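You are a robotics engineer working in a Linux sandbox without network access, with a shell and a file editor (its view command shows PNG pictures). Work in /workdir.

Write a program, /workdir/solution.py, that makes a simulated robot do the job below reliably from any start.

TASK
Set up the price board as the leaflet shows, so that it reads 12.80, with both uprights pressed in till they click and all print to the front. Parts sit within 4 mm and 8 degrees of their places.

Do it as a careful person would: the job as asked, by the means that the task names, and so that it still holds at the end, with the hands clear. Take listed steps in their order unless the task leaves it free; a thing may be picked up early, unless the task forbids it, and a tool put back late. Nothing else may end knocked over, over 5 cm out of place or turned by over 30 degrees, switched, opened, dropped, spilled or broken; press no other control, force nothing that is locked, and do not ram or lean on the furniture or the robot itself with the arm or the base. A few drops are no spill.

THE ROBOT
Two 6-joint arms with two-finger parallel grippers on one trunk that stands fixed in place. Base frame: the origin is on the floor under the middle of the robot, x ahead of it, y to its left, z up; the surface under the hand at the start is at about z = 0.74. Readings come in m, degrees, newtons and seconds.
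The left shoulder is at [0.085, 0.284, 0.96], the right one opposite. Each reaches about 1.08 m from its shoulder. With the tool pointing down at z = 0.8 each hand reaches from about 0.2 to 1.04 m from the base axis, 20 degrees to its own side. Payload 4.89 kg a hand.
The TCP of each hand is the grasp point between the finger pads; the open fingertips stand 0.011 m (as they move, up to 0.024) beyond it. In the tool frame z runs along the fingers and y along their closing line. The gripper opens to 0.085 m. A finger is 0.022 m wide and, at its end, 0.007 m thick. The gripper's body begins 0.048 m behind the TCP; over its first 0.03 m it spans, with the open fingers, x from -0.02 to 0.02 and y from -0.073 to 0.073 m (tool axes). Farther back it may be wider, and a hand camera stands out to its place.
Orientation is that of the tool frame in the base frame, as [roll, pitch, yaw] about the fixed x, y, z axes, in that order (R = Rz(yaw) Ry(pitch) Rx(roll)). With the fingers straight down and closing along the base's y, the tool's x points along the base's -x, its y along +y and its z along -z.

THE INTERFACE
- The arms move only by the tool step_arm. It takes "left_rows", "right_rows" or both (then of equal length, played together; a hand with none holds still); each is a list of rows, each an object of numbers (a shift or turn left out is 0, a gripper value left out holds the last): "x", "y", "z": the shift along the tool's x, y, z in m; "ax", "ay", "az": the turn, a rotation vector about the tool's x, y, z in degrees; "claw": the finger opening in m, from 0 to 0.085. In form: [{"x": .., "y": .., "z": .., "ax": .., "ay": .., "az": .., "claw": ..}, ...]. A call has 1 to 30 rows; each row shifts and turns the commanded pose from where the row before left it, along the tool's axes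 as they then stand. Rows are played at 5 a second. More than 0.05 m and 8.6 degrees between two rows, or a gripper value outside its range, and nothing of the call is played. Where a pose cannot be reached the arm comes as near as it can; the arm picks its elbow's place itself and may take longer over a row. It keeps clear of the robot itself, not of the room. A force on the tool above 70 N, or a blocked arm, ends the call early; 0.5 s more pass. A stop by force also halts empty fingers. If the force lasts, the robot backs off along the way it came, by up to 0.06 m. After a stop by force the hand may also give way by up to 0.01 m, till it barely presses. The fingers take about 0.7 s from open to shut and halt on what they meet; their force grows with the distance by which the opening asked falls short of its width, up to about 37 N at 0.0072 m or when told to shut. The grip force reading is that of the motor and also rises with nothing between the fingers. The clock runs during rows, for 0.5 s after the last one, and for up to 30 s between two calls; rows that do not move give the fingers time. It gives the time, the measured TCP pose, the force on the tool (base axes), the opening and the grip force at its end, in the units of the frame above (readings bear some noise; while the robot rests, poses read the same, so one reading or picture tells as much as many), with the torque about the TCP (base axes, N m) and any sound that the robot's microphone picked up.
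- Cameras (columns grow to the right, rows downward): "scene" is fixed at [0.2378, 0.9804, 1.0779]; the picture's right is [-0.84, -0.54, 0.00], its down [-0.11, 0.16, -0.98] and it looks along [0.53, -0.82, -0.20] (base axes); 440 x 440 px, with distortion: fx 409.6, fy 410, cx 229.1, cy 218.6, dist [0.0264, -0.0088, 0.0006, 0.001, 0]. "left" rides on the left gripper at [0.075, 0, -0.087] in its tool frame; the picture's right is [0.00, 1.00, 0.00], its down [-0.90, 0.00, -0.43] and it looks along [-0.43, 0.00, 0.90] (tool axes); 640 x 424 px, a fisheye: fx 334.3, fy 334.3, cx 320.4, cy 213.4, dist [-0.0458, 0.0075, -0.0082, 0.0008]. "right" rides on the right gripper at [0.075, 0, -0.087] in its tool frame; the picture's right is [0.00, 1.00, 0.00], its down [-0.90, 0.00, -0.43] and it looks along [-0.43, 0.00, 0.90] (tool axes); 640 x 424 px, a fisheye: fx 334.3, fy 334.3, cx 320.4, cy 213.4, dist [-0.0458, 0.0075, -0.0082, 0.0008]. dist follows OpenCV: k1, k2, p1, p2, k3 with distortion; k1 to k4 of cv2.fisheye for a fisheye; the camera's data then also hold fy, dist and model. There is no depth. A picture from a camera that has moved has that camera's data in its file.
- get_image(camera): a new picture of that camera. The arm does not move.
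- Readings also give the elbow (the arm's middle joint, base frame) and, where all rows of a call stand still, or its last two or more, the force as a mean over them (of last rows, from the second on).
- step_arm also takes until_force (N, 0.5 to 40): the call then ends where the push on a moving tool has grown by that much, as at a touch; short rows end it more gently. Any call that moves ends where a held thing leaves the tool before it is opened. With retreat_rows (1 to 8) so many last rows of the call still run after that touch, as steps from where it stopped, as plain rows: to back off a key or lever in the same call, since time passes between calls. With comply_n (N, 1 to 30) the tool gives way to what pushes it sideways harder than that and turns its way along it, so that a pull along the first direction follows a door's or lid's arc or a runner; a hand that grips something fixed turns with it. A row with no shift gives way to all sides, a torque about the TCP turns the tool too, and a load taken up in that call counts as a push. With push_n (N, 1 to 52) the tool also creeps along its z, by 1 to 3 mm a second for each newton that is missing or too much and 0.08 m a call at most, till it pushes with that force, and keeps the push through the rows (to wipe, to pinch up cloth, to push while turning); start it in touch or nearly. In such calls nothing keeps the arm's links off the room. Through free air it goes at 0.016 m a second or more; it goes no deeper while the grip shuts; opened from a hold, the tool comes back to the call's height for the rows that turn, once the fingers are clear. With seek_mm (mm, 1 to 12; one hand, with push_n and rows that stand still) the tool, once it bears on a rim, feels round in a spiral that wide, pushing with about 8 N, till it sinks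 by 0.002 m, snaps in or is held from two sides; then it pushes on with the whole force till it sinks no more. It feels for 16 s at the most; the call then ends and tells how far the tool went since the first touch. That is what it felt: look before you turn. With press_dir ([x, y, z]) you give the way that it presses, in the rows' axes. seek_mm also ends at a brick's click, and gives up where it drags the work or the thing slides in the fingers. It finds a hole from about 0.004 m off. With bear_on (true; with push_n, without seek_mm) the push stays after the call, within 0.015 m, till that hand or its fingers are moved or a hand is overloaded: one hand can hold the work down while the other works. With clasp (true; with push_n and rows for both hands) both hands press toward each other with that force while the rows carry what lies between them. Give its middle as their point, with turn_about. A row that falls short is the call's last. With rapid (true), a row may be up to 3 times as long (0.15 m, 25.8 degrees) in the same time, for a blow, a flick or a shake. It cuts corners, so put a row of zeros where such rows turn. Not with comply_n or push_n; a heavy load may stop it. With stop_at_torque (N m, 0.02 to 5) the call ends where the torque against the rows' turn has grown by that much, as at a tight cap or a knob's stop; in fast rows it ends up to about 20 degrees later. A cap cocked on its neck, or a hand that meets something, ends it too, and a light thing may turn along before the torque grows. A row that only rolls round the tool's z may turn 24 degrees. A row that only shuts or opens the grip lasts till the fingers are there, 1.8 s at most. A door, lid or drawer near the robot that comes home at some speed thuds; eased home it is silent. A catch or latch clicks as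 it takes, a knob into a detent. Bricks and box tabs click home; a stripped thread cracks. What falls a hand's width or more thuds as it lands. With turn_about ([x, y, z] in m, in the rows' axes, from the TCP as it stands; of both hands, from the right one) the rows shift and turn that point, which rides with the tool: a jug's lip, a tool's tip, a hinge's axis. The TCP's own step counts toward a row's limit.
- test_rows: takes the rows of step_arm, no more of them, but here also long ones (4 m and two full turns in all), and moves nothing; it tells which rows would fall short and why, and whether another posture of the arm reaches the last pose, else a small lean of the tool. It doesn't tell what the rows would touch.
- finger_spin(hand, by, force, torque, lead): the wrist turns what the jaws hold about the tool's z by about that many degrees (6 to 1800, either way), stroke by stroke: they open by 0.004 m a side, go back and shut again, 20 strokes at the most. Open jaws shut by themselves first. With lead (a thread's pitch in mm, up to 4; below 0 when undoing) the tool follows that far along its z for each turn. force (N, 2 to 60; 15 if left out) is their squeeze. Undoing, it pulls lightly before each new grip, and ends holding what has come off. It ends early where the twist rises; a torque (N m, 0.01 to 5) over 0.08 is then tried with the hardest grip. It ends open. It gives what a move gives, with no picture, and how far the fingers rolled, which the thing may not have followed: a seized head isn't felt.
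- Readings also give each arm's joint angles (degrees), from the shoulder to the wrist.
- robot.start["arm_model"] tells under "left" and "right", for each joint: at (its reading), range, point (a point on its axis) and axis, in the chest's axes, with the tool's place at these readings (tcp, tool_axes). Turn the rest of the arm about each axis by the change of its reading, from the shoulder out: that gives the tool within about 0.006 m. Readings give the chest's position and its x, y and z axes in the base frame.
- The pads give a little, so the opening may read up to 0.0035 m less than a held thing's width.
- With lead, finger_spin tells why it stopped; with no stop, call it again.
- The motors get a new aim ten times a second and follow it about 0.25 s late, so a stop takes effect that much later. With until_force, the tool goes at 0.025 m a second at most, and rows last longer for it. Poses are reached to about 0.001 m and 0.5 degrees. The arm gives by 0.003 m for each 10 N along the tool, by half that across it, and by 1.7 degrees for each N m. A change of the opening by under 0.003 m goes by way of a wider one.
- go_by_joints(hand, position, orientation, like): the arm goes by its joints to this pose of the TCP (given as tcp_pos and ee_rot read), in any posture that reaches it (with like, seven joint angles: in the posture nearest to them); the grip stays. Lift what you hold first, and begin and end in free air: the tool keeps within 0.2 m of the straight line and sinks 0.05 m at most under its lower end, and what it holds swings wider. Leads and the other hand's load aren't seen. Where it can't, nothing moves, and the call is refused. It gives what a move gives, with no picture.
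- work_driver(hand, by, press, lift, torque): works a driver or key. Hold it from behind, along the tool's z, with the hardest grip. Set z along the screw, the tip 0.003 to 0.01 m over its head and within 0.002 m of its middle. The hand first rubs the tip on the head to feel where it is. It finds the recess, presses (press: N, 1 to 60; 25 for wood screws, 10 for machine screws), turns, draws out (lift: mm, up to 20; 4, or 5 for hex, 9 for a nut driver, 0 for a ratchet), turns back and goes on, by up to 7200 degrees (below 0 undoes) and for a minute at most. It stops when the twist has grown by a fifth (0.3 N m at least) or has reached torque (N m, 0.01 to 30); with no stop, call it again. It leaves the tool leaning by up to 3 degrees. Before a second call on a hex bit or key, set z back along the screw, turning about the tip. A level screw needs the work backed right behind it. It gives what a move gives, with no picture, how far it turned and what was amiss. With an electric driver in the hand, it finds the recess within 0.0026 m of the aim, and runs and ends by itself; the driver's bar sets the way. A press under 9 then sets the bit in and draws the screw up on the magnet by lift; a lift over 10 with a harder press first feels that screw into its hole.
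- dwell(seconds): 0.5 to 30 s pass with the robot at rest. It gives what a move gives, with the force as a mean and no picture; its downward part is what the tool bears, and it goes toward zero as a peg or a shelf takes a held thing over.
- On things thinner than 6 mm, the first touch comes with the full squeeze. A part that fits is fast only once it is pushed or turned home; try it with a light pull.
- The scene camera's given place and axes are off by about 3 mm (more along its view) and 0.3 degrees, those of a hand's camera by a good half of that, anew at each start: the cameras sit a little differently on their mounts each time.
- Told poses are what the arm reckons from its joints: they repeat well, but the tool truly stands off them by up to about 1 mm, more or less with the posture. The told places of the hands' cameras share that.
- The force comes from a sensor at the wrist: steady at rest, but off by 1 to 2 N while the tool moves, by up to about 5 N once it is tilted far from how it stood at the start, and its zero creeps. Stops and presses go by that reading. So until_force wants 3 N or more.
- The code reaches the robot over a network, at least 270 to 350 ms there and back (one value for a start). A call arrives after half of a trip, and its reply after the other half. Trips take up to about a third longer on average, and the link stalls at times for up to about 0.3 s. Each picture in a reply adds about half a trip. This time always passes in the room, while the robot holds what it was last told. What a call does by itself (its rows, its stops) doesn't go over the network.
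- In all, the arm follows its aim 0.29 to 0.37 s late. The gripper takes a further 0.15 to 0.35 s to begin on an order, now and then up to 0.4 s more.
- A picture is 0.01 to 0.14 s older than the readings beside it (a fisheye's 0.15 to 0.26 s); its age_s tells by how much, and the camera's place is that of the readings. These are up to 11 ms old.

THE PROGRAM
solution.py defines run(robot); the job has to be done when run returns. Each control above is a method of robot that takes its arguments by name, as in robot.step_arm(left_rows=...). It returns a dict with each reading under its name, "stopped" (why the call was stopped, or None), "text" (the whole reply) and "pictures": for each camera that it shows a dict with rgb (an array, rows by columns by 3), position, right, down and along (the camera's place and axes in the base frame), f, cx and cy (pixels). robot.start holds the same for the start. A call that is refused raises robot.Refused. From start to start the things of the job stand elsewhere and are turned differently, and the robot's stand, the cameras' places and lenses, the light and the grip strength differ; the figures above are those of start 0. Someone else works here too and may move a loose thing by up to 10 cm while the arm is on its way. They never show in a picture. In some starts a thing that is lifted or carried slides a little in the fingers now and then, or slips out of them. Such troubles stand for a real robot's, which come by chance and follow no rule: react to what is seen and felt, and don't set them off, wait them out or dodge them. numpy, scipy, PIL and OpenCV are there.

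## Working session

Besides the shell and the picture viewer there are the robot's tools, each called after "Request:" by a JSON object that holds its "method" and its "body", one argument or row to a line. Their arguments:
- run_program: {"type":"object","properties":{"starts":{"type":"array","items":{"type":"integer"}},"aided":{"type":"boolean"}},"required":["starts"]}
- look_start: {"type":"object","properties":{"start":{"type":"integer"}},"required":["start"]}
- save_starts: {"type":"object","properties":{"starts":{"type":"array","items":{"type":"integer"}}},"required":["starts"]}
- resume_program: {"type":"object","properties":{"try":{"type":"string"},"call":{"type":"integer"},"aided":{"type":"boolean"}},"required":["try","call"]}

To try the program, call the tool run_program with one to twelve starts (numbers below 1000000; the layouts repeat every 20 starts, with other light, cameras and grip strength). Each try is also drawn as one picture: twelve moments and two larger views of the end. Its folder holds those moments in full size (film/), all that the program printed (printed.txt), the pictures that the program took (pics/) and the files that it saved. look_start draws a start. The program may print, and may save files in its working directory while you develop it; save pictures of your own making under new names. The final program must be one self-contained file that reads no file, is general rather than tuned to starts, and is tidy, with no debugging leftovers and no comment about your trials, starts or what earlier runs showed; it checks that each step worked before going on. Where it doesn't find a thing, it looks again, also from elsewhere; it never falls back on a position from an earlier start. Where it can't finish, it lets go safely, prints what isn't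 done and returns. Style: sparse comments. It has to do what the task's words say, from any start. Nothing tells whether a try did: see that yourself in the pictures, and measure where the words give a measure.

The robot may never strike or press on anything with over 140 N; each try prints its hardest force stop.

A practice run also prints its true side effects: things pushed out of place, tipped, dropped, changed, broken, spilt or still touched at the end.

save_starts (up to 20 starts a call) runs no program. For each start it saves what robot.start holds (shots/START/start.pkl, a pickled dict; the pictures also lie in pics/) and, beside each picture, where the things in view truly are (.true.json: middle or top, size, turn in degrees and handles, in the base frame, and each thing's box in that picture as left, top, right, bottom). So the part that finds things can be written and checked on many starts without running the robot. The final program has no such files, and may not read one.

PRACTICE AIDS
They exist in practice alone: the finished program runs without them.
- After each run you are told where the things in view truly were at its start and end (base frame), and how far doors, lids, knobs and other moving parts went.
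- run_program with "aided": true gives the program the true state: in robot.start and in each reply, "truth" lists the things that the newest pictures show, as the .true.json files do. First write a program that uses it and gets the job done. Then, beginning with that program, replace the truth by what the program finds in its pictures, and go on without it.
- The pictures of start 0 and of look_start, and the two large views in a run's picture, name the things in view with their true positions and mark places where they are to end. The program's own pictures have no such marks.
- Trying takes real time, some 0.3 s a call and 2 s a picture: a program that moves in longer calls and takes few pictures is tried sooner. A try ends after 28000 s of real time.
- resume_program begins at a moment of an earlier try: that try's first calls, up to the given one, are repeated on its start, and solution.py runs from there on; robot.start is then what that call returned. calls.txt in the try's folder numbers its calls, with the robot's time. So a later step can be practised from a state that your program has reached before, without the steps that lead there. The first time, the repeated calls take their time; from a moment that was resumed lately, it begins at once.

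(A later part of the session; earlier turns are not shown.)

```bash
cd /workdir && cat src/g_base.py src/h_parts.py dev/dbg.py dev/e6.py dev/vis.py dev/fake.py
```

```text
# ---------------------------------------------------------------- bringing the base to the front, facing the robot

BASE_HALF = (0.135, 0.065)


def floor_gap(places, obstacles):
    """For the base at each (x, y, yaw), its distance from the nearest of the (pose, half sizes) rectangles."""
    def outline(half):
        return np.array(frame_points(*half) + lattice(*zip(half, np.negative(half)))) @ [1, 1j]

    def distance(z, half):
        over = np.stack([np.abs(z.real), np.abs(z.imag)], -1) - half
        return (np.linalg.norm(np.maximum(over, 0), axis=-1) + np.minimum(over.max(-1), 0)).min(-1)

    places = np.asarray(places, float)
    middle, spin = places[..., :1] + 1j * places[..., 1:2], np.exp(1j * places[..., 2:] * DEG)
    least = np.full(places.shape[:-1], np.inf)
    for T, half in obstacles:
        other, other_spin = T[0, 3] + 1j * T[1, 3], np.exp(1j * yaw_of(T) * DEG)
        least = np.minimum(least, distance((middle + spin * outline(BASE_HALF) - other) / other_spin, half))
        least = np.minimum(least, distance((other + other_spin * outline(half) - middle) / spin, BASE_HALF))
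    return least


class BaseMover:
    """The base is too heavy to lift by one hand, so it is dragged, and turned with the open fingers astride its strip."""

    def __init__(self, table):
        self.table, self.rig, self.base = table, table.rig, table.base
        self.x = max(table.edge + 0.08, 0.64)

    def obstacles(self, rail=True):
        t = self.table
        return [(t.figure_rack.pose, (0.11, 0.14)), (t.frame_rack.pose, (0.14, 0.145))] \
            + [(t.rail.pose, (0.128, 0.012))] * rail

    def places(self, xs, yaw):
        ys = np.arange(self.table.frame_rack.pose[1, 3], self.table.figure_rack.pose[1, 3], 0.01)
        return np.array(list(itertools.product(xs, ys, [yaw])))

    def stand(self):
        places = self.places([self.x], FACING)
        gaps = floor_gap(places, self.obstacles(rail=False))
        return places[gaps.argmax()], gaps.max()

    def in_place(self):
        (x, y, _), gap = self.stand()
        now = flat(self.base.pose)
        return abs(wrap(now[2] - FACING)) < 6 and -0.02 < now[0] - x < 0.025 and abs(now[1] - y) < 0.03 \
            and floor_gap(now, self.obstacles()) > min(gap - 0.01, 0.018)

    def plan(self, rail=True):
        """The next move's target (x, y, yaw), and the least clearance on the whole way to the stand."""
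        now, (stand, _), obstacles = flat(self.base.pose), self.stand(), self.obstacles(rail)

        def cost(gaps):
            return 20 * np.maximum(0.022 - gaps, 0) + 100 * np.maximum(0.008 - gaps, 0)

        def slide(A, B):
            A, B = np.broadcast_arrays(A, B)
            gaps = floor_gap(np.linspace(A, B, 9), obstacles)
            slack = np.maximum(0.022 - gaps[0], 0) * np.linspace(1, 0, 9).reshape((9,) + (1,) * (A.ndim - 1))
            return (gaps + slack).min(0), np.linalg.norm((B - A)[..., :2], axis=-1)

        goal, swing, least = np.r_[stand[:2], now[2]], wrap(FACING - now[2]), np.inf
        if abs(swing) >= 6:
            spots = np.vstack([now, self.places(np.arange(self.table.edge + 0.085, 0.8, 0.02), now[2])])
            spots = spots[spots[:, 0] < 0.8]
            swings = [s for s in (swing, swing - 360, swing + 360) if abs(s) < 210]
            gaps = np.array([floor_gap(np.linspace(spots, spots + (0, 0, s), 19), obstacles).min(0) for s in swings])
            ways = [np.linalg.norm(spots[:, :2] - p[:2], axis=1) for p in (now, stand)]
            costs = cost(gaps) + ways[0] + ways[1] + 0.12 * (ways[0] > 0) + 0.05 * (ways[1] > 0.015)
            k, i = np.unravel_index(costs.argmin(), costs.shape)
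            goal, least = spots[i], gaps[k, i]
            least = min(least, slide(np.r_[goal[:2], FACING], stand)[0])
            if ways[0][i] == 0:
                return now + (0, 0, swings[k]), least
        vias = np.vstack([goal, self.places(np.arange(self.x, now[0] + 0.03, 0.03), now[2])[::2]])
        (gap_1, way_1), (gap_2, way_2) = slide(now, vias), slide(vias, goal)
        gaps = np.minimum(gap_1, gap_2)
        i = np.argmin(cost(gaps) + way_1 + way_2 + 0.05 * (way_2 > 0) + 9 * (way_1 < 0.008))
        return vias[i], min(least, gaps[i])

    def rail_in_the_way(self):
        return self.plan()[1] < min(self.plan(rail=False)[1], 0.02) - 0.004 \
            or floor_gap(self.stand()[0], self.obstacles()) < min(self.stand()[1], 0.02) - 0.004

    def drag_grips(self, goal):
        """(cost, tool pose in the base's frame, width) of holds on the strip and on the sockets."""
        way = apply(inv(self.base.pose), np.r_[goal[:2], self.table.z])[:2]
        way /= np.linalg.norm(way)
        holds = [(x, STRIP_Y, 0, 0.018) for x in (0, -50, 50, -105, 105)]
        holds += [(x, SOCKET_Y, yaw, width) for x in (-SOCKET_X, SOCKET_X) for yaw, width in ((0, 0.03), (90, 0.036))]
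        for (x, y, yaw, width), flip, tilt in itertools.product(holds, (0, 180), (0, -15, 15, -30, 30, -42, 42)):
            tips = at(x, y, PLATE_TOP + 2.5 + 11 * abs(np.sin(tilt * DEG))) @ turn(z=yaw + flip) @ DOWN @ turn(y=tilt)
            lever = abs(x * way[1] - y * way[0])
            yield lever / 40 + (x * way[0] + y * way[1] < -60) + abs(tilt) / 40, tips @ shift(z=-tip_depth(width)), width + 0.024

    def fork_grips(self, goal):
        side = np.sign(goal[2] - yaw_of(self.base.pose))
        for flip in (0, 180):
            yield 0, at(0, STRIP_Y, 27.5) @ turn(z=flip - 90 - 33 * side) @ DOWN, 0.085

    def choose(self, grips, goal):
        """The best hand and grip that can take the base to the goal, with the tool's poses on the way."""
        now = flat(self.base.pose)
        count = 2 + int(max(np.linalg.norm(goal[:2] - now[:2]) / 0.02, abs(goal[2] - now[2]) / 5))
        path = [planar(*place, self.table.z) for place in np.linspace(now, goal, count)]
        options = [(cost + 0.2 * (self.base.pose @ grip)[0, 0] - hand.side * (self.base.pose @ grip)[1, 3], hand, grip, claw)
                   for (cost, grip, claw), hand in itertools.product(grips, self.rig.hands)]
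        for _, hand, grip, claw in sorted(options, key=lambda option: option[0]):
            poses = [shift(z=0.05) @ path[0] @ grip] + [T @ grip for T in path]
            joints = hand.reaches(poses[0])
            states = joints is not None and hand.follow(poses + [shift(z=0.05) @ poses[-1]], joints)
            if states and all(self.table.room(hand, *state, claw, but=[self.base], arms=False) > 0.002 for state in states[::2]):
                return hand, grip, claw, path
        return None

    def step(self):
        """One drag or turn."""
        table, rig, base = self.table, self.rig, self.base
        now, goal = flat(base.pose), self.plan()[0]
        turning = abs(goal[2] - now[2]) > 1
        for share in (1, 0.6, 0.3):
            part = now + (goal - now) * share + (0, 0, np.sign(goal[2] - now[2]) * 8 * turning)
            choice = self.choose(list((self.fork_grips if turning else self.drag_grips)(part)), part)
            if choice:
                break
        else:
            raise Trouble('the base is out of reach')
        hand, grip, claw, path = choice
        table.park(rig.other(hand))
        planned = base.pose
        table.travel(hand, shift(z=0.05) @ planned @ grip, claw)
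        if not table.confirm(base, [rig.look(hand)]):
            table.locate(base, hand)
        off, twisted = apart(planned, base.pose)
        if off > 0.008 or twisted > 3 or apart(hand.aim, shift(z=0.05) @ planned @ grip)[0] > 0.01:
            return
        path = [T @ inv(planned) @ base.pose for T in path]
        rig.go(hand, shift(z=0.03) @ base.pose @ grip)
        if not rig.go(hand, base.pose @ grip, until_force=6):
            if not turning:
                rig.grip(hand, 0.0)
            rig.play({hand: [T @ grip for T in path[1:] + path[-1:] * 2]})
            if turning:
                rig.go(hand, hand.aim @ turn(z=5 * np.sign(goal[2] - now[2])))
            else:
                rig.grip(hand, claw)
            base.pose = planar(*flat(hand.pose @ inv(grip)), table.z) @ turn(z=-2 * np.sign(goal[2] - now[2]) * turning)
        rig.go(hand, shift(z=0.05) @ hand.aim)
        if not table.confirm(base, [rig.look(hand)]):
            table.locate(base, hand)


# ---------------------------------------------------------------- taking parts and fitting them

PRICE = '1280'
SEAT = 16
UPRIGHT_TOP = SEAT + 200


def face_grips(height, flips, tilts=(0, -15, 15, -28, 28)):
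    return [at(z=height) @ turn(z=flip) @ DOWN @ turn(y=tilt) for tilt in tilts for flip in flips]


def rail_grips():
    return [at(x, 0, 3.5 + 11 * abs(np.sin(tilt * DEG)) + 20 * abs(np.sin(roll * DEG))) @ turn(x=roll) @ turn(z=flip)
            @ DOWN @ turn(y=tilt) @ shift(z=-tip_depth(0.024))
            for roll in (0, -12, 12, -22, 22, -30, 30) for tilt in (0, -15, 15, -28, 28) for x in (0,) for flip in (180, 0)]


@dataclasses.dataclass
class Fitting:
    """How a part is taken and where it goes. Lengths in mm."""
    part: Thing
    hand: Hand
    grips: list
    thickness: float
    seat: tuple
    mouth: float
    eyes: list
    mates: list = ()
    standoff: float = 45
    draw: float = 32
    push: float = 10


class Fitter:
    def __init__(self, table):
        self.table, self.rig = table, table.rig

    def read_tiles(self):
        """The tiles by their figures."""
        table, rack = self.table, self.table.figure_rack
        xs, zs = np.arange(-17, 17.5), np.arange(20, 64.5)
        face = np.stack(np.meshgrid(xs, [-2], zs, indexing='ij'), -1)[:, 0] * MM
        models = []
        for strokes in STROKES.values():
            line = np.vstack([np.linspace(a, b, 30) for stroke in strokes for a, b in zip(stroke, stroke[1:])])
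            models.append(np.exp(-cdist(face[..., ::2].reshape(-1, 2) / MM, line).min(1) ** 2 / 12))
        for bearing in (0, 15, -15):
            view = table.overlook(self.rig.left, apply(rack.pose, (0, -0.04, 0.04)), (bearing,), 0.2)
            if view is None or not (table.confirm(rack, [view]) or table.find(rack, [view])):
                table.locate(rack, self.rig.left)
                continue
            inks = [-view.sample(view.project(apply(tile.pose, face)))[..., 1].ravel() for tile in table.tiles]
            likeness = np.corrcoef(models, inks)[:len(models), len(models):]
            figures, tiles = linear_sum_assignment(-likeness)
            print('figures', likeness[figures, tiles], tiles)
            if likeness[figures, tiles].min() > 0.5:
                for figure, i in zip(STROKES, tiles):
                    table.tiles[i].name = f'tile {figure}'
                return {figure: table.tiles[i] for figure, i in zip(STROKES, tiles)}
        raise Trouble('the figures could not be read')

    def fittings(self):
        table, left, right = self.table, self.rig.left, self.rig.right
        tiles = self.read_tiles()
        for tile, x in reversed(list(zip([tiles[figure] for figure in PRICE] + [table.unit], SLOTS))):
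            yield Fitting(tile, left, face_grips(58, (0,)), 4, (x, STRIP_Y, SEAT), STRIP_TOP,
                          [(25, 25, 230), (40, 30, 230), (10, 20, 250)])
        for upright, x in zip(table.uprights, (SOCKET_X, -SOCKET_X)):
            yield Fitting(upright, right, [at(z=110) @ turn(z=90) @ DOWN @ turn(y=-tilt) for tilt in (40, 48)], 20,
                          (x, SOCKET_Y, SEAT), SOCKET_TOP, [(-75, 25, 265), (-90, 28, 280), (-60, 25, 300)],
                          standoff=65, draw=40, push=22)
        front = [(-12, 15, 270), (-25, 20, 270), (0, 25, 270)]
        yield Fitting(table.name_panel, right, face_grips(66, (180, 0)), 4, (0, SOCKET_Y, 84), UPRIGHT_TOP, front, table.uprights)
        yield Fitting(table.offer_panel, right, face_grips(39, (180, 0)), 4, (0, SOCKET_Y, 158), UPRIGHT_TOP, front, table.uprights)
        yield Fitting(table.rail, right, rail_grips(), 24, (0, SOCKET_Y, UPRIGHT_TOP - 14), UPRIGHT_TOP, front, table.uprights)
        yield Fitting(table.star, left, face_grips(72, (0, 180)), 3, (0, SOCKET_Y, UPRIGHT_TOP - 8), UPRIGHT_TOP + 8,
                      [(20, 22, 230), (35, 25, 230), (5, 25, 250)], [table.rail], standoff=55)

    def choose_grip(self, job, goals):
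        """The first grip with which the hand can take the part and bring it to these poses."""
        table, hand, part = self.table, job.hand, job.part
        for grip in job.grips:
            tool = part.pose @ grip
            joints = hand.reaches(tool)
            if joints is not None and hand.follow([tool @ at(z=-job.standoff), at(z=job.draw + 30) @ tool], joints) \
                    and table.room(hand, tool, joints, job.thickness * MM + 0.016, but=[part], arms=False) > 0.002 \
                    and all(hand.reaches(goal @ self.squared(grip)) is not None for goal in goals):
                return grip
        raise Trouble(f'the {part.name} is out of reach')

    @staticmethod
    def squared(grip):
        """The grip once the pads have turned the part square to them."""
        closing = grip[:3, 1]
        axis = np.round(closing)
        swing = Rotation.align_vectors([axis], [closing])[0].as_rotvec()
        return shift(z=0.011) @ twist(np.r_[0, 0, 0, swing]) @ shift(z=-0.011) @ grip

    def take(self, job, goals):
        table, rig, hand, part = self.table, self.rig, job.hand, job.part
        source = part.carrier or part
        for _ in range(4):
            grip = self.choose_grip(job, goals)
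            table.travel(hand, part.pose @ grip @ at(z=-job.standoff), job.thickness * MM + 0.024)
            rig.tag = 'take ' + part.name
            planned = part.pose
            if not table.confirm(source, [rig.look(hand)]):
                table.locate(source, hand)
                continue
            print('take', part.name, untwist(inv(planned) @ part.pose) / np.repeat([MM, DEG], 3))
            if apart(planned, part.pose)[0] > 0.008:
                continue
            tool = part.pose @ grip
            rig.go(hand, tool @ at(z=5 - job.standoff) @ hand.lag(), settle=1)
            blocked = rig.go(hand, tool @ hand.lag(), until_force=8)
            if not blocked:
                rig.grip(hand, 0.0)
                show(rig, hand, 'gripped')
                if abs(hand.width / MM - job.thickness) < 2.5:
                    part.carrier, part.offset = hand, inv(self.squared(grip))
                    rig.go(hand, at(z=job.draw) @ hand.aim, step=0.012)
                    show(rig, hand, 'drawn')
                    return
                rig.grip(hand, job.thickness * MM + 0.024)
            show(rig, hand, 'missed')
            rig.go(hand, tool @ at(z=-job.standoff))
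        raise Trouble(f'the {part.name} could not be taken')

    def seat(self, job):
        """Where the part is to end, going by the parts that it fits into."""
        pose = self.table.base.pose @ at(*job.seat)
        if len(job.mates) == 2:
            ends = sorted(apply(inv(pose), [apply(mate.pose, (0, 0, 0.195)) for mate in job.mates]).tolist())
            middle, way = np.mean(ends, axis=0), np.subtract(ends[1], ends[0])
            return pose @ planar(*middle[:2], np.arctan2(way[1], way[0]) / DEG, 0)
        if job.mates:
            x, y, yaw = flat(inv(pose) @ job.mates[0].pose)
            return pose @ planar(x, y, wrap(yaw, 180), 0)
        return pose

    def watch(self, job, turn_no):
        """Brings the free hand's camera to where it sees the part go in."""
        table, observer = self.table, self.rig.other(job.hand)
        target = apply(table.base.pose @ at(*job.seat[:2], job.mouth), (0, 0, 0))
        for k in range(len(job.eyes)):
            bearing, rise, distance = job.eyes[(turn_no + k) % len(job.eyes)]
            bearing += yaw_of(table.base.pose) - FACING
            eye = target + turn(y=rise, z=bearing)[:3, :3] @ (-distance * MM, 0, 0)
            goal = self.rig.viewpoint(observer, eye, target + 0.03 * UP, bearing)
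            if apart(goal, observer.aim)[0] < 0.01:
                return
            way = table.route(observer, goal)
            if way:
                self.rig.go(observer, *way, claw=0.085)
                return
        raise Trouble(f'no view of the {job.part.name}')

    def sight(self, job):
        """Measures the part and what it goes into with both cameras."""
        table, part = self.table, job.part
        views = [self.rig.look(hand) for hand in self.rig.hands]
        bodies = {table.base: Body(BASE, table.base.pose, (3, 3, 0.5, 0.1, 0.1, 1))}
        for mate in job.mates:
            bodies[mate] = Body(mate.shape, mate.pose, (1.5, 1.5, 1.5, 0.5, 0.5, 0.7), reach=6)
        if part.carrier is job.hand:
            bodies[part] = Body(part.shape, part.pose, (4, 1, 4, 0.7, 4, 0.7), shift(*inv(part.offset)[:3, 3]), reach=10)
        else:
            bodies[part] = Body(part.shape, part.pose, (2, 2, 3, 2, 2, 2))
        table.measure(views, bodies)
        print('  sight', ' '.join('%s %.2f/%d' % (t.name, b.match, b.seen) for t, b in bodies.items()),
              untwist(inv(part.pose) @ bodies[part].pose) / np.repeat([MM, DEG], 3), 'sd', bodies[part].spread)
        for thing, body in bodies.items():
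            thing.pose = body.pose
        return bodies

    def height(self, job):
        return (inv(self.seat(job)) @ job.part.pose)[2, 3] / MM

    def lower(self, job, depth):
        """Lowers the part into its seat. Tells whether it got there."""
        rig, hand = self.rig, job.hand

        def down(height, force):
            goal = self.seat(job) @ at(z=height) @ inv(job.part.offset) @ hand.lag()
            r = rig.go(hand, goal, step=0.005, until_force=force)
            print('     at', untwist(inv(self.seat(job)) @ job.part.pose) / np.repeat([MM, DEG], 3), hand.force, hand.torque)
            return r

        if down(depth + 5, 8) or not down(-8, 10):
            return False
        for force in (job.push, 14, 18):
            before = self.height(job)
            if before < 2 and force != job.push or before < 2 and job.push == 10:
                break
            rig.go(hand, at(z=-before - 8) @ hand.pose @ (hand.lag() if before > depth - 2 else np.eye(4)), step=0.003, until_force=force)
            print('     on', untwist(inv(self.seat(job)) @ job.part.pose) / np.repeat([MM, DEG], 3), hand.force, hand.torque)
            if before - self.height(job) < 2:
                break
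        return self.height(job) < 2.5

    def fit_part(self, job):
        table, rig, hand, part = self.table, self.rig, job.hand, job.part
        depth = job.mouth - job.seat[2]
        table.park(hand)
        self.watch(job, 0)
        self.take(job, [self.seat(job) @ at(z=z) for z in (0, depth + 30)])
        if part is table.rail and abs(wrap(yaw_of(part.pose) - FACING)) > 90:
            part.offset = part.offset @ turn(z=180)
        table.travel(hand, self.seat(job) @ at(z=depth + 14) @ inv(part.offset))
        rig.tag = 'hover ' + part.name
        for attempt in range(3):
            for _ in range(3):
                if hand.width < 0.002:
                    print('LOST', part.name, part.pose[:3, 3])
                    part.pass_to(None)
                    rig.tag = 'lost ' + part.name
                    table.park(rig.other(hand))
                    hand.claw = 0.085
                    p = getattr(rig, 'lost_at', part.pose[:3, 3]) * (1, 1, 0) + UP * table.z
                    rig.go(hand, at(z=60) @ hand.aim)
                    for b in (-30, 30):
                        table.overlook(hand, p, (b, 0), 0.3)
                    part.pose = shift(2, 2, 0)
                    if part in table.uprights:
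                        raise Trouble('upright lost')
                    return
                self.sight(job)
                hover = self.seat(job) @ at(z=depth + 14)
                off, twisted = apart(hover, part.pose)
                rig.go(hand, hover @ inv(part.offset) @ hand.lag())
                if off < 0.003 and twisted < 1.5:
                    break
            if self.lower(job, depth):
                break
            print('RETRY', part.name)
            rig.go(hand, at(z=depth + 14 - self.height(job)) @ hand.aim, step=0.01)
            self.watch(job, attempt + 1)
        rig.go(hand, at(z=max(hand.force[2], 0) * 0.3) @ hand.aim)
        rig.grip(hand, job.thickness * MM + 0.016)
        part.pass_to(table.base)
        rig.go(hand, hand.aim @ at(z=-job.standoff), step=0.015)
        rig.tag = 'done ' + part.name
        self.sight(job)
        print('  ends', untwist(inv(table.base.pose @ at(*job.seat)) @ part.pose) / np.repeat([MM, DEG], 3))

import pickle, atexit
np.set_printoptions(precision=2,suppress=True,linewidth=170)
SHOTS=[]
_look=Rig.look
def _look2(self,hand,*a,**k):
    v=_look(self,hand,*a,**k)
    SHOTS.append(dict(hand=hand.name,rgb=v.rgb.astype(np.uint8),focal=v.focal,centre=v.centre,dist=v.dist,pose=v.pose.copy(),mend=hand.mend.copy(),
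       tools={h.name:(h.pose.copy(),h.width) for h in self.hands},t=self.reply['time'],tag=getattr(self,'tag','')))
    return v
Rig.look=_look2
def dump(): pickle.dump(SHOTS,open('shots.pkl','wb'))
def show(rig,h,t=''):
    d=untwist(h.pose@inv(shift(*h.pose[:3,3]))@inv(h.aim@inv(shift(*h.aim[:3,3]))))
    e=(h.pose[:3,3]-h.aim[:3,3])/MM; a=Rotation.from_matrix(h.pose[:3,:3]@h.aim[:3,:3].T).as_rotvec()/DEG
    extra=[l for l in rig.reply['text'].split('\n') if not l.startswith(('left','right','chest','time'))]
    print('%6.1f %s %-10s p'%(rig.reply['time'],h.name[0],t),(h.pose[:3,3]/MM).round(1),'e',e.round(1),a.round(1),'F',h.force,'T',h.torque,'w %.1f'%(h.width/MM),' '.join(extra)[:150])
_take=Rig.take
def _take2(self,reply):
    before={h:h.width for h in self.hands}
    _take(self,reply)
    ex=[l.replace('the force on the tool changed by as much as was asked','FORCE').split('; the commanded')[0] for l in reply['text'].split('\n') if not l.startswith(('left','right','chest','time')) and l.strip()]
    ex=[l for l in ex if 'FORCE' not in l]
    if ex: print('!! %.1f'%reply['time'],getattr(self,'tag',''),' | '.join(ex)[:200],[(h.pose[:3,3]/MM).round().tolist()+[round(h.width/MM,1)] for h in self.hands])
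    for h in self.hands:
        if 'left the tool' in str(reply['stopped']) and h.claw==0: self.lost_at=h.pose[:3,3]
Rig.take=_take2
def run(robot):
    g=Rig(robot); t=Table(g)
    try:
        t.survey()
        m=BaseMover(t)
        for i in range(8):
            print('base',flat(t.base.pose)*[1000,1000,1], m.in_place())
            if m.in_place(): break
            m.step()
        f=Fitter(t)
        for job in f.fittings():
            f.fit_part(job)
        for h in g.hands: t.park(h)
    except Exception as e:
        import traceback; print(traceback.format_exc()[-500:])
    dump()
    print((' '*100+'\n')*22)
import sys,pickle,json,glob,os
sys.path.insert(0,'/workdir/dev')
from mont import mont,lab
for _f in sorted(glob.glob('/workdir/src/*.py')): exec(compile(open(_f).read(),_f,'exec'))
np.set_printoptions(precision=2,suppress=True,linewidth=170)
MOUNT0=shift(0.075,0,-0.0878); MOUNT0[:3,:3]=np.array([[0,1,0],[-0.9027,0,-0.4302],[-0.4302,0,0.9027]]).T
def mkview(p,width=0.085):
    T=camera_pose(p); tool=T@inv(MOUNT0)
    if 'read' in p:
        h=min(['left','right'],key=lambda h:np.linalg.norm(p['read'][h+'_tcp_pos']-tool[:3,3])); width=p['read'][h+'_width']
    return View(p,screens=[(tool,gripper_shape(width))])
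def draw(view,bodies,s=2,crop=None,g=0.7,flip=True,dots=True):
    im=(255*(view.rgb[:,:,::-1]/255)**g).astype(np.uint8); im=cv2.resize(im,None,fx=s,fy=s,interpolation=cv2.INTER_CUBIC)
    solids=[(b.pose,b.shape) for b in bodies]; al=[]
    for b in bodies:
        if not len(b.shape.edges): continue
        t=Trace(view,b,solids,3)
        if not t.size: continue
        f,w=t.peaks(1.0); al.append(t.uv)
        for uv,n,ff,ww in zip(t.uv,t.normal,f,w):
            d=np.array([n[1],-n[0]])*2
            P=lambda q:tuple(np.round(((q+0.5)*s-0.5)*16).astype(int))
            cv2.line(im,P(uv-d),P(uv+d),(0,255,0) if abs(ff)<1 and ww>0.3 else (255,0,255),1,cv2.LINE_AA,4)
    if crop is True and al:
        al=np.vstack(al); crop=[max(0,al[:,0].min()-15),max(0,al[:,1].min()-15),al[:,0].max()+15,al[:,1].max()+15]
    if crop is not None and crop is not True: im=im[int(crop[1]*s):int(crop[3]*s),int(crop[0]*s):int(crop[2]*s)]
    return np.ascontiguousarray(im[::-1,::-1]) if flip and view.fisheye else im
def truth(s):
    th={}
    for c in ['scene','left','right']:
        for t in json.load(open(f'/workdir/shots/{s%20}/pics/000_{c}.true.json'))['things']:
            th[(t['name'],tuple(t['centre']))]=t
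    out={}
    for k,t in th.items(): out.setdefault(k[0],[]).append(t)
    return out
def tpose(t): return planar(t['centre'][0],t['centre'][1],t['yaw'],t['foot_top_z'][0])
def ortho(view,T,ur,vr,res=0.25,g=0.7,step=10):
    U,V=np.meshgrid(np.arange(ur[0],ur[1],res),np.arange(vr[1],vr[0],-res))
    im=view.sample(view.project(apply(T,np.stack([U,V,0*U],-1)*MM)))[:,:,::-1]
    im=np.ascontiguousarray((255*np.clip(im/255,0,1)**g).astype(np.uint8))
    for u in np.arange(np.ceil(ur[0]/step),ur[1]/step)*step:
        x=int(round((u-ur[0])/res)); cv2.line(im,(x,0),(x,8),(0,255,0)); cv2.putText(im,'%d'%u,(x-10,20),0,0.35,(0,255,0))
    for v in np.arange(np.ceil(vr[0]/step),vr[1]/step)*step:
        y=int(round((vr[1]-v)/res)); cv2.line(im,(0,y),(8,y),(0,255,0)); cv2.putText(im,'%d'%v,(10,y+4),0,0.35,(0,255,0))
    return im
from scipy.optimize import least_squares
def fitdims(build,D,free,groups,laps=3,extra=[],cam=(1.0,0.15),tie=True):
    """groups: list of (views, pose). Fits dims, poses and cameras."""
    D=dict(D); groups=[[v,T] for v,T in groups]
    for lap in range(laps):
        sh=build(D); obs=[]
        for gi,g in enumerate(groups):
            b=Body(sh,g[1],(3,3,0.01,0.01,0.01,1),reach=8 if lap==0 else 2); 
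            for v in g[0]:
                if not hasattr(v,'p0'): v.p0=v.pose
                v.pose=v.p0 if lap==0 else v.pose
            fit(g[0],[b],cam); g[1]=b.pose
            for v in g[0]:
                t=Trace(v,b,[(b.pose,sh)],4)
                if not t.size: continue
                f,w=t.peaks(2.0 if lap==0 else 1.2); obs.append((gi,v,t,f,w))
        def un(x):
            d=dict(D); d.update(zip(free,x[:len(free)])); return d
        n=len(free)
        def res(x):
            s=build(un(x)); r=[]
            for k,(gi,v,t,f,w) in enumerate(obs):
                P=s.edges[t.edge,0]*(1-t.along[:,None])+s.edges[t.edge,1]*t.along[:,None]
                c=x[n+6*k:n+6*k+6]; Tc=v.pose@twist(c*np.repeat([MM,DEG],3))
                r.append(np.sqrt(w)*(((v.project(apply(groups[gi][1],P),Tc)-t.uv)*t.normal).sum(1)-f))
                r.append(0.3*untwist(inv(v.p0)@Tc)/np.repeat([cam[0]*MM,cam[1]*DEG],3))
            return np.concatenate(r+[(x[:n]-[D[k] for k in free])*0.05])
        x=least_squares(res,np.r_[[D[k] for k in free],np.zeros(6*len(obs))],loss='soft_l1',f_scale=0.3,max_nfev=15).x
        D=un(x)
        for k,o in enumerate(obs): o[1].pose=o[1].pose@twist(x[n+6*k:n+6*k+6]*np.repeat([MM,DEG],3))
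        r=res(x); print('lap',lap,'med',np.median(np.abs(r[r!=0])).round(3))
    print({k:round(float(D[k]),2) for k in free})
    return D,groups
def load(run,start='*'):
    f=glob.glob('/workdir/runs/%03d_start%s/shots.pkl'%(run,start))[0]; out=[]
    for s in pickle.load(open(f,'rb')):
        v=View(dict(rgb=s['rgb'],f=s['focal'][0],fy=s['focal'][1],cx=s['centre'][0],cy=s['centre'][1],dist=s['dist'],model='fisheye'),s['pose'],[(T,gripper_shape(w)) for T,w in s['tools'].values()])
        v.s=s; v.tool=s['tools'][s['hand']][0]; v.width=s['tools'][s['hand']][1]; out.append(v)
    return out
def sheet(V,idx,n=3,s=1,g=0.8):
    mont([lab((255*(V[i].rgb[::-1,::-1,::-1]/255)**g).astype(np.uint8),'%d %s'%(i,V[i].s['tag'])) for i in idx],'/workdir/v/a.png',n,s)
def tags(V): print(' '.join('%d%s:%s'%(i,v.s['hand'][0],v.s['tag'].replace(' ','_')) for i,v in enumerate(V) if i==0 or v.s['tag']!=V[i-1].s['tag']))
# kinematic stand-in for the robot: planning checks without running the simulator
exec(open('/workdir/dev/vis.py').read())
import time
class FakeRobot:
    def __init__(s,n): s.start=pickle.load(open(f'/workdir/shots/{n%20}/start.pkl','rb'))
def world(n):
    rig=Rig(FakeRobot(n)); t=Table(rig); tr=truth(n)
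    t.base.pose=tpose(tr['price board base'][0]); t.figure_rack.pose=tpose(tr['figure rack'][0]); t.rail.pose=tpose(tr['top rail'][0])
    if 'frame rack' in tr: t.frame_rack.pose=tpose(tr['frame rack'][0])
    else:
        P=tpose(tr['name panel'][0])@at(0,-30,-8) if 'name panel' in tr else tpose(tr['offer panel'][0])@at(0,45,-8); t.frame_rack.pose=P
    t.edge=min(t.figure_rack.pose[0,3],t.frame_rack.pose[0,3])-0.2
    def play(paths,**o):
        for h,p in paths.items():
            j=h.joints
            for T in p:
                j=h.solve(T,j)
                if j is None: raise Exception('unreachable')
            h.joints=j; h.pose=h.aim=p[-1]; h.width=h.claw
            rig.rows=getattr(rig,'rows',0)+len(p)
    rig.play=play; rig.look=lambda h:None; t.confirm=lambda *a:True
    return rig,t
```

```bash
cd /workdir && ls runs runs/008_start1 runs/008_start4 runs/008_start4/film && cat shots/0/pics/000_scene.true.json | head -c 3500; cat /tmp/a.py; cat dev/mont.py
```

```text
runs:
002_start0
003_start8
004_start8
005_start8
006_start15
006_start17
006_start2
007_start0
008_start0
008_start1
008_start3
008_start4
008_start5
008_start9

runs/008_start1:
calls.txt
film
film.png
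pics
printed.txt
shots.pkl
solution.py

runs/008_start4:
calls.txt
film
film.png
pics
printed.txt
shots.pkl
solution.py

runs/008_start4/film:
00_0s.png
01_24s.png
02_47s.png
03_77s.png
04_103s.png
05_131s.png
06_157s.png
07_201s.png
08_250s.png
09_311s.png
10_366s.png
11_438s.png
{"time_s": 0.0, "things": [{"name": "price board base", "centre": [0.795, -0.011, 0.764], "size": [0.27, 0.13, 0.048], "yaw": 158.0, "tilt": 0, "foot_top_z": [0.74, 0.788], "box": [208, 234, 302, 274]}, {"name": "figure one tile", "centre": [0.584, 0.272, 0.783], "size": [0.04, 0.004, 0.066], "yaw": -90.0, "tilt": 0, "foot_top_z": [0.75, 0.816], "box": [268, 269, 280, 301]}, {"name": "figure two tile", "centre": [0.674, 0.338, 0.783], "size": [0.04, 0.004, 0.066], "yaw": -90.0, "tilt": 0, "foot_top_z": [0.75, 0.816], "box": [212, 271, 225, 303]}, {"name": "figure eight tile", "centre": [0.583, 0.404, 0.783], "size": [0.04, 0.004, 0.066], "yaw": -90.0, "tilt": 0, "foot_top_z": [0.75, 0.816], "box": [233, 289, 247, 327]}, {"name": "figure zero tile", "centre": [0.673, 0.404, 0.783], "size": [0.04, 0.004, 0.066], "yaw": -90.0, "tilt": 0, "foot_top_z": [0.75, 0.816], "box": [191, 280, 206, 314]}, {"name": "unit tile", "centre": [0.764, 0.272, 0.783], "size": [0.04, 0.004, 0.066], "yaw": -90.0, "tilt": 0, "foot_top_z": [0.75, 0.816], "box": [196, 256, 208, 284]}, {"name": "name panel", "centre": [0.73, -0.275, 0.785], "size": [0.214, 0.004, 0.074], "yaw": -90.0, "tilt": 0, "foot_top_z": [0.748, 0.822], "box": [295, 213, 322, 247]}, {"name": "offer panel", "centre": [0.655, -0.275, 0.768], "size": [0.214, 0.004, 0.04], "yaw": -90.0, "tilt": 0, "foot_top_z": [0.748, 0.788], "box": [318, 225, 342, 250]}, {"name": "top rail", "centre": [0.592, -0.275, 0.759], "size": [0.256, 0.024, 0.022], "yaw": -90.0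, "tilt": 0, "foot_top_z": [0.748, 0.77], "box": [333, 231, 366, 255]}, {"name": "star flash", "centre": [0.763, 0.338, 0.795], "size": [0.07, 0.003, 0.09], "yaw": -90.0, "tilt": 1, "foot_top_z": [0.75, 0.84], "box": [171, 253, 194, 292]}, {"name": "grooved upright", "centre": [0.807, -0.225, 0.85], "size": [0.02, 0.014, 0.2], "yaw": -90.0, "tilt": 0, "foot_top_z": [0.75, 0.95], "box": [278, 179, 286, 234]}, {"name": "grooved upright", "centre": [0.807, -0.325, 0.85], "size": [0.02, 0.014, 0.2], "yaw": -90.0, "tilt": 0, "foot_top_z": [0.75, 0.95], "box": [291, 176, 298, 228]}, {"name": "figure seven tile", "centre": [0.584, 0.338, 0.783], "size": [0.04, 0.004, 0.066], "yaw": -90.0, "tilt": 0, "foot_top_z": [0.75, 0.816], "box": [252, 279, 265, 313]}, {"name": "figure four tile", "centre": [0.674, 0.272, 0.783], "size": [0.04, 0.004, 0.066], "yaw": -90.0, "tilt": 0, "foot_top_z": [0.75, 0.816], "box": [230, 263, 242, 292]}, {"name": "figure rack", "centre": [0.694, 0.338, 0.752], "size": [0.22, 0.28, 0.024], "yaw": -90.0, "tilt": 0, "foot_top_z": [0.74, 0.764], "box": [123, 275, 295, 347]}, {"name": "frame rack", "centre": [0.7, -0.275, 0.757], "size": [0.28, 0.29, 0.034], "yaw": -90.0, "tilt": 0, "foot_top_z": [0.74, 0.774], "box": [259, 226, 373, 260]}]}exec(open('/workdir/dev/fake.py').read())
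import builtins
def show(*a): pass
for n in range(20):
    rig,t=world(n); m=BaseMover(t); t0=time.time()
    if m.rail_in_the_way(): t.rail.pose=t.frame_rack.pose@at(*RAIL_HOME)
    t.base.pose=planar(*m.stand()[0],0.74)
    f=Fitter(t); f.read_tiles=lambda:dict(zip('871024',t.tiles)); f.sight=lambda j:None
    p=print; out=[]
    try:
        for job in f.fittings():
            rig.grip=lambda h,c:(setattr(h,'claw',c),setattr(h,'width',max(c,job.thickness*MM)))
            cg=f.choose_grip
            g=cg(job,[f.seat(job)@at(z=z) for z in (0,job.mouth-job.seat[2]+30)]); out.append([i for i,x in enumerate(job.grips) if x is g][0])
            globals()['print']=lambda *a,**k:None
            f.fit_part(job); job.part.pose=f.seat(job)
            globals()['print']=p
    except Trouble as e: p('TROUBLE',job.part.name,e)
    globals()['print']=p
    print(n,out,'%.1fs'%(time.time()-t0),rig.rows)
import cv2,glob,numpy as np,sys,pickle
def mont(ims,out,n=2,s=1.0):
    ims=[cv2.resize(i,None,fx=s,fy=s,interpolation=cv2.INTER_CUBIC if s>1 else cv2.INTER_AREA) if s!=1 else i for i in ims]
    H=max(i.shape[0] for i in ims);W=max(i.shape[1] for i in ims)
    ims=[cv2.copyMakeBorder(i,0,H-i.shape[0],0,W-i.shape[1],cv2.BORDER_CONSTANT) for i in ims]
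    while len(ims)%n: ims.append(np.zeros_like(ims[0]))
    cv2.imwrite(out,np.vstack([np.hstack(ims[i:i+n]) for i in range(0,len(ims),n)]))
def lab(im,t):
    im=np.ascontiguousarray(im); cv2.putText(im,str(t),(4,16),0,0.55,(0,255,255),1,cv2.LINE_AA); return im
if __name__=='__main__':
    P=pickle.load(open(sys.argv[1],'rb')); idx=eval(sys.argv[2]); n=int(sys.argv[3]); s=float(sys.argv[4])
    mont([lab(P[i]['rgb'][::-1,::-1,::-1],i) for i in idx],'v/a.png',n,s)
```

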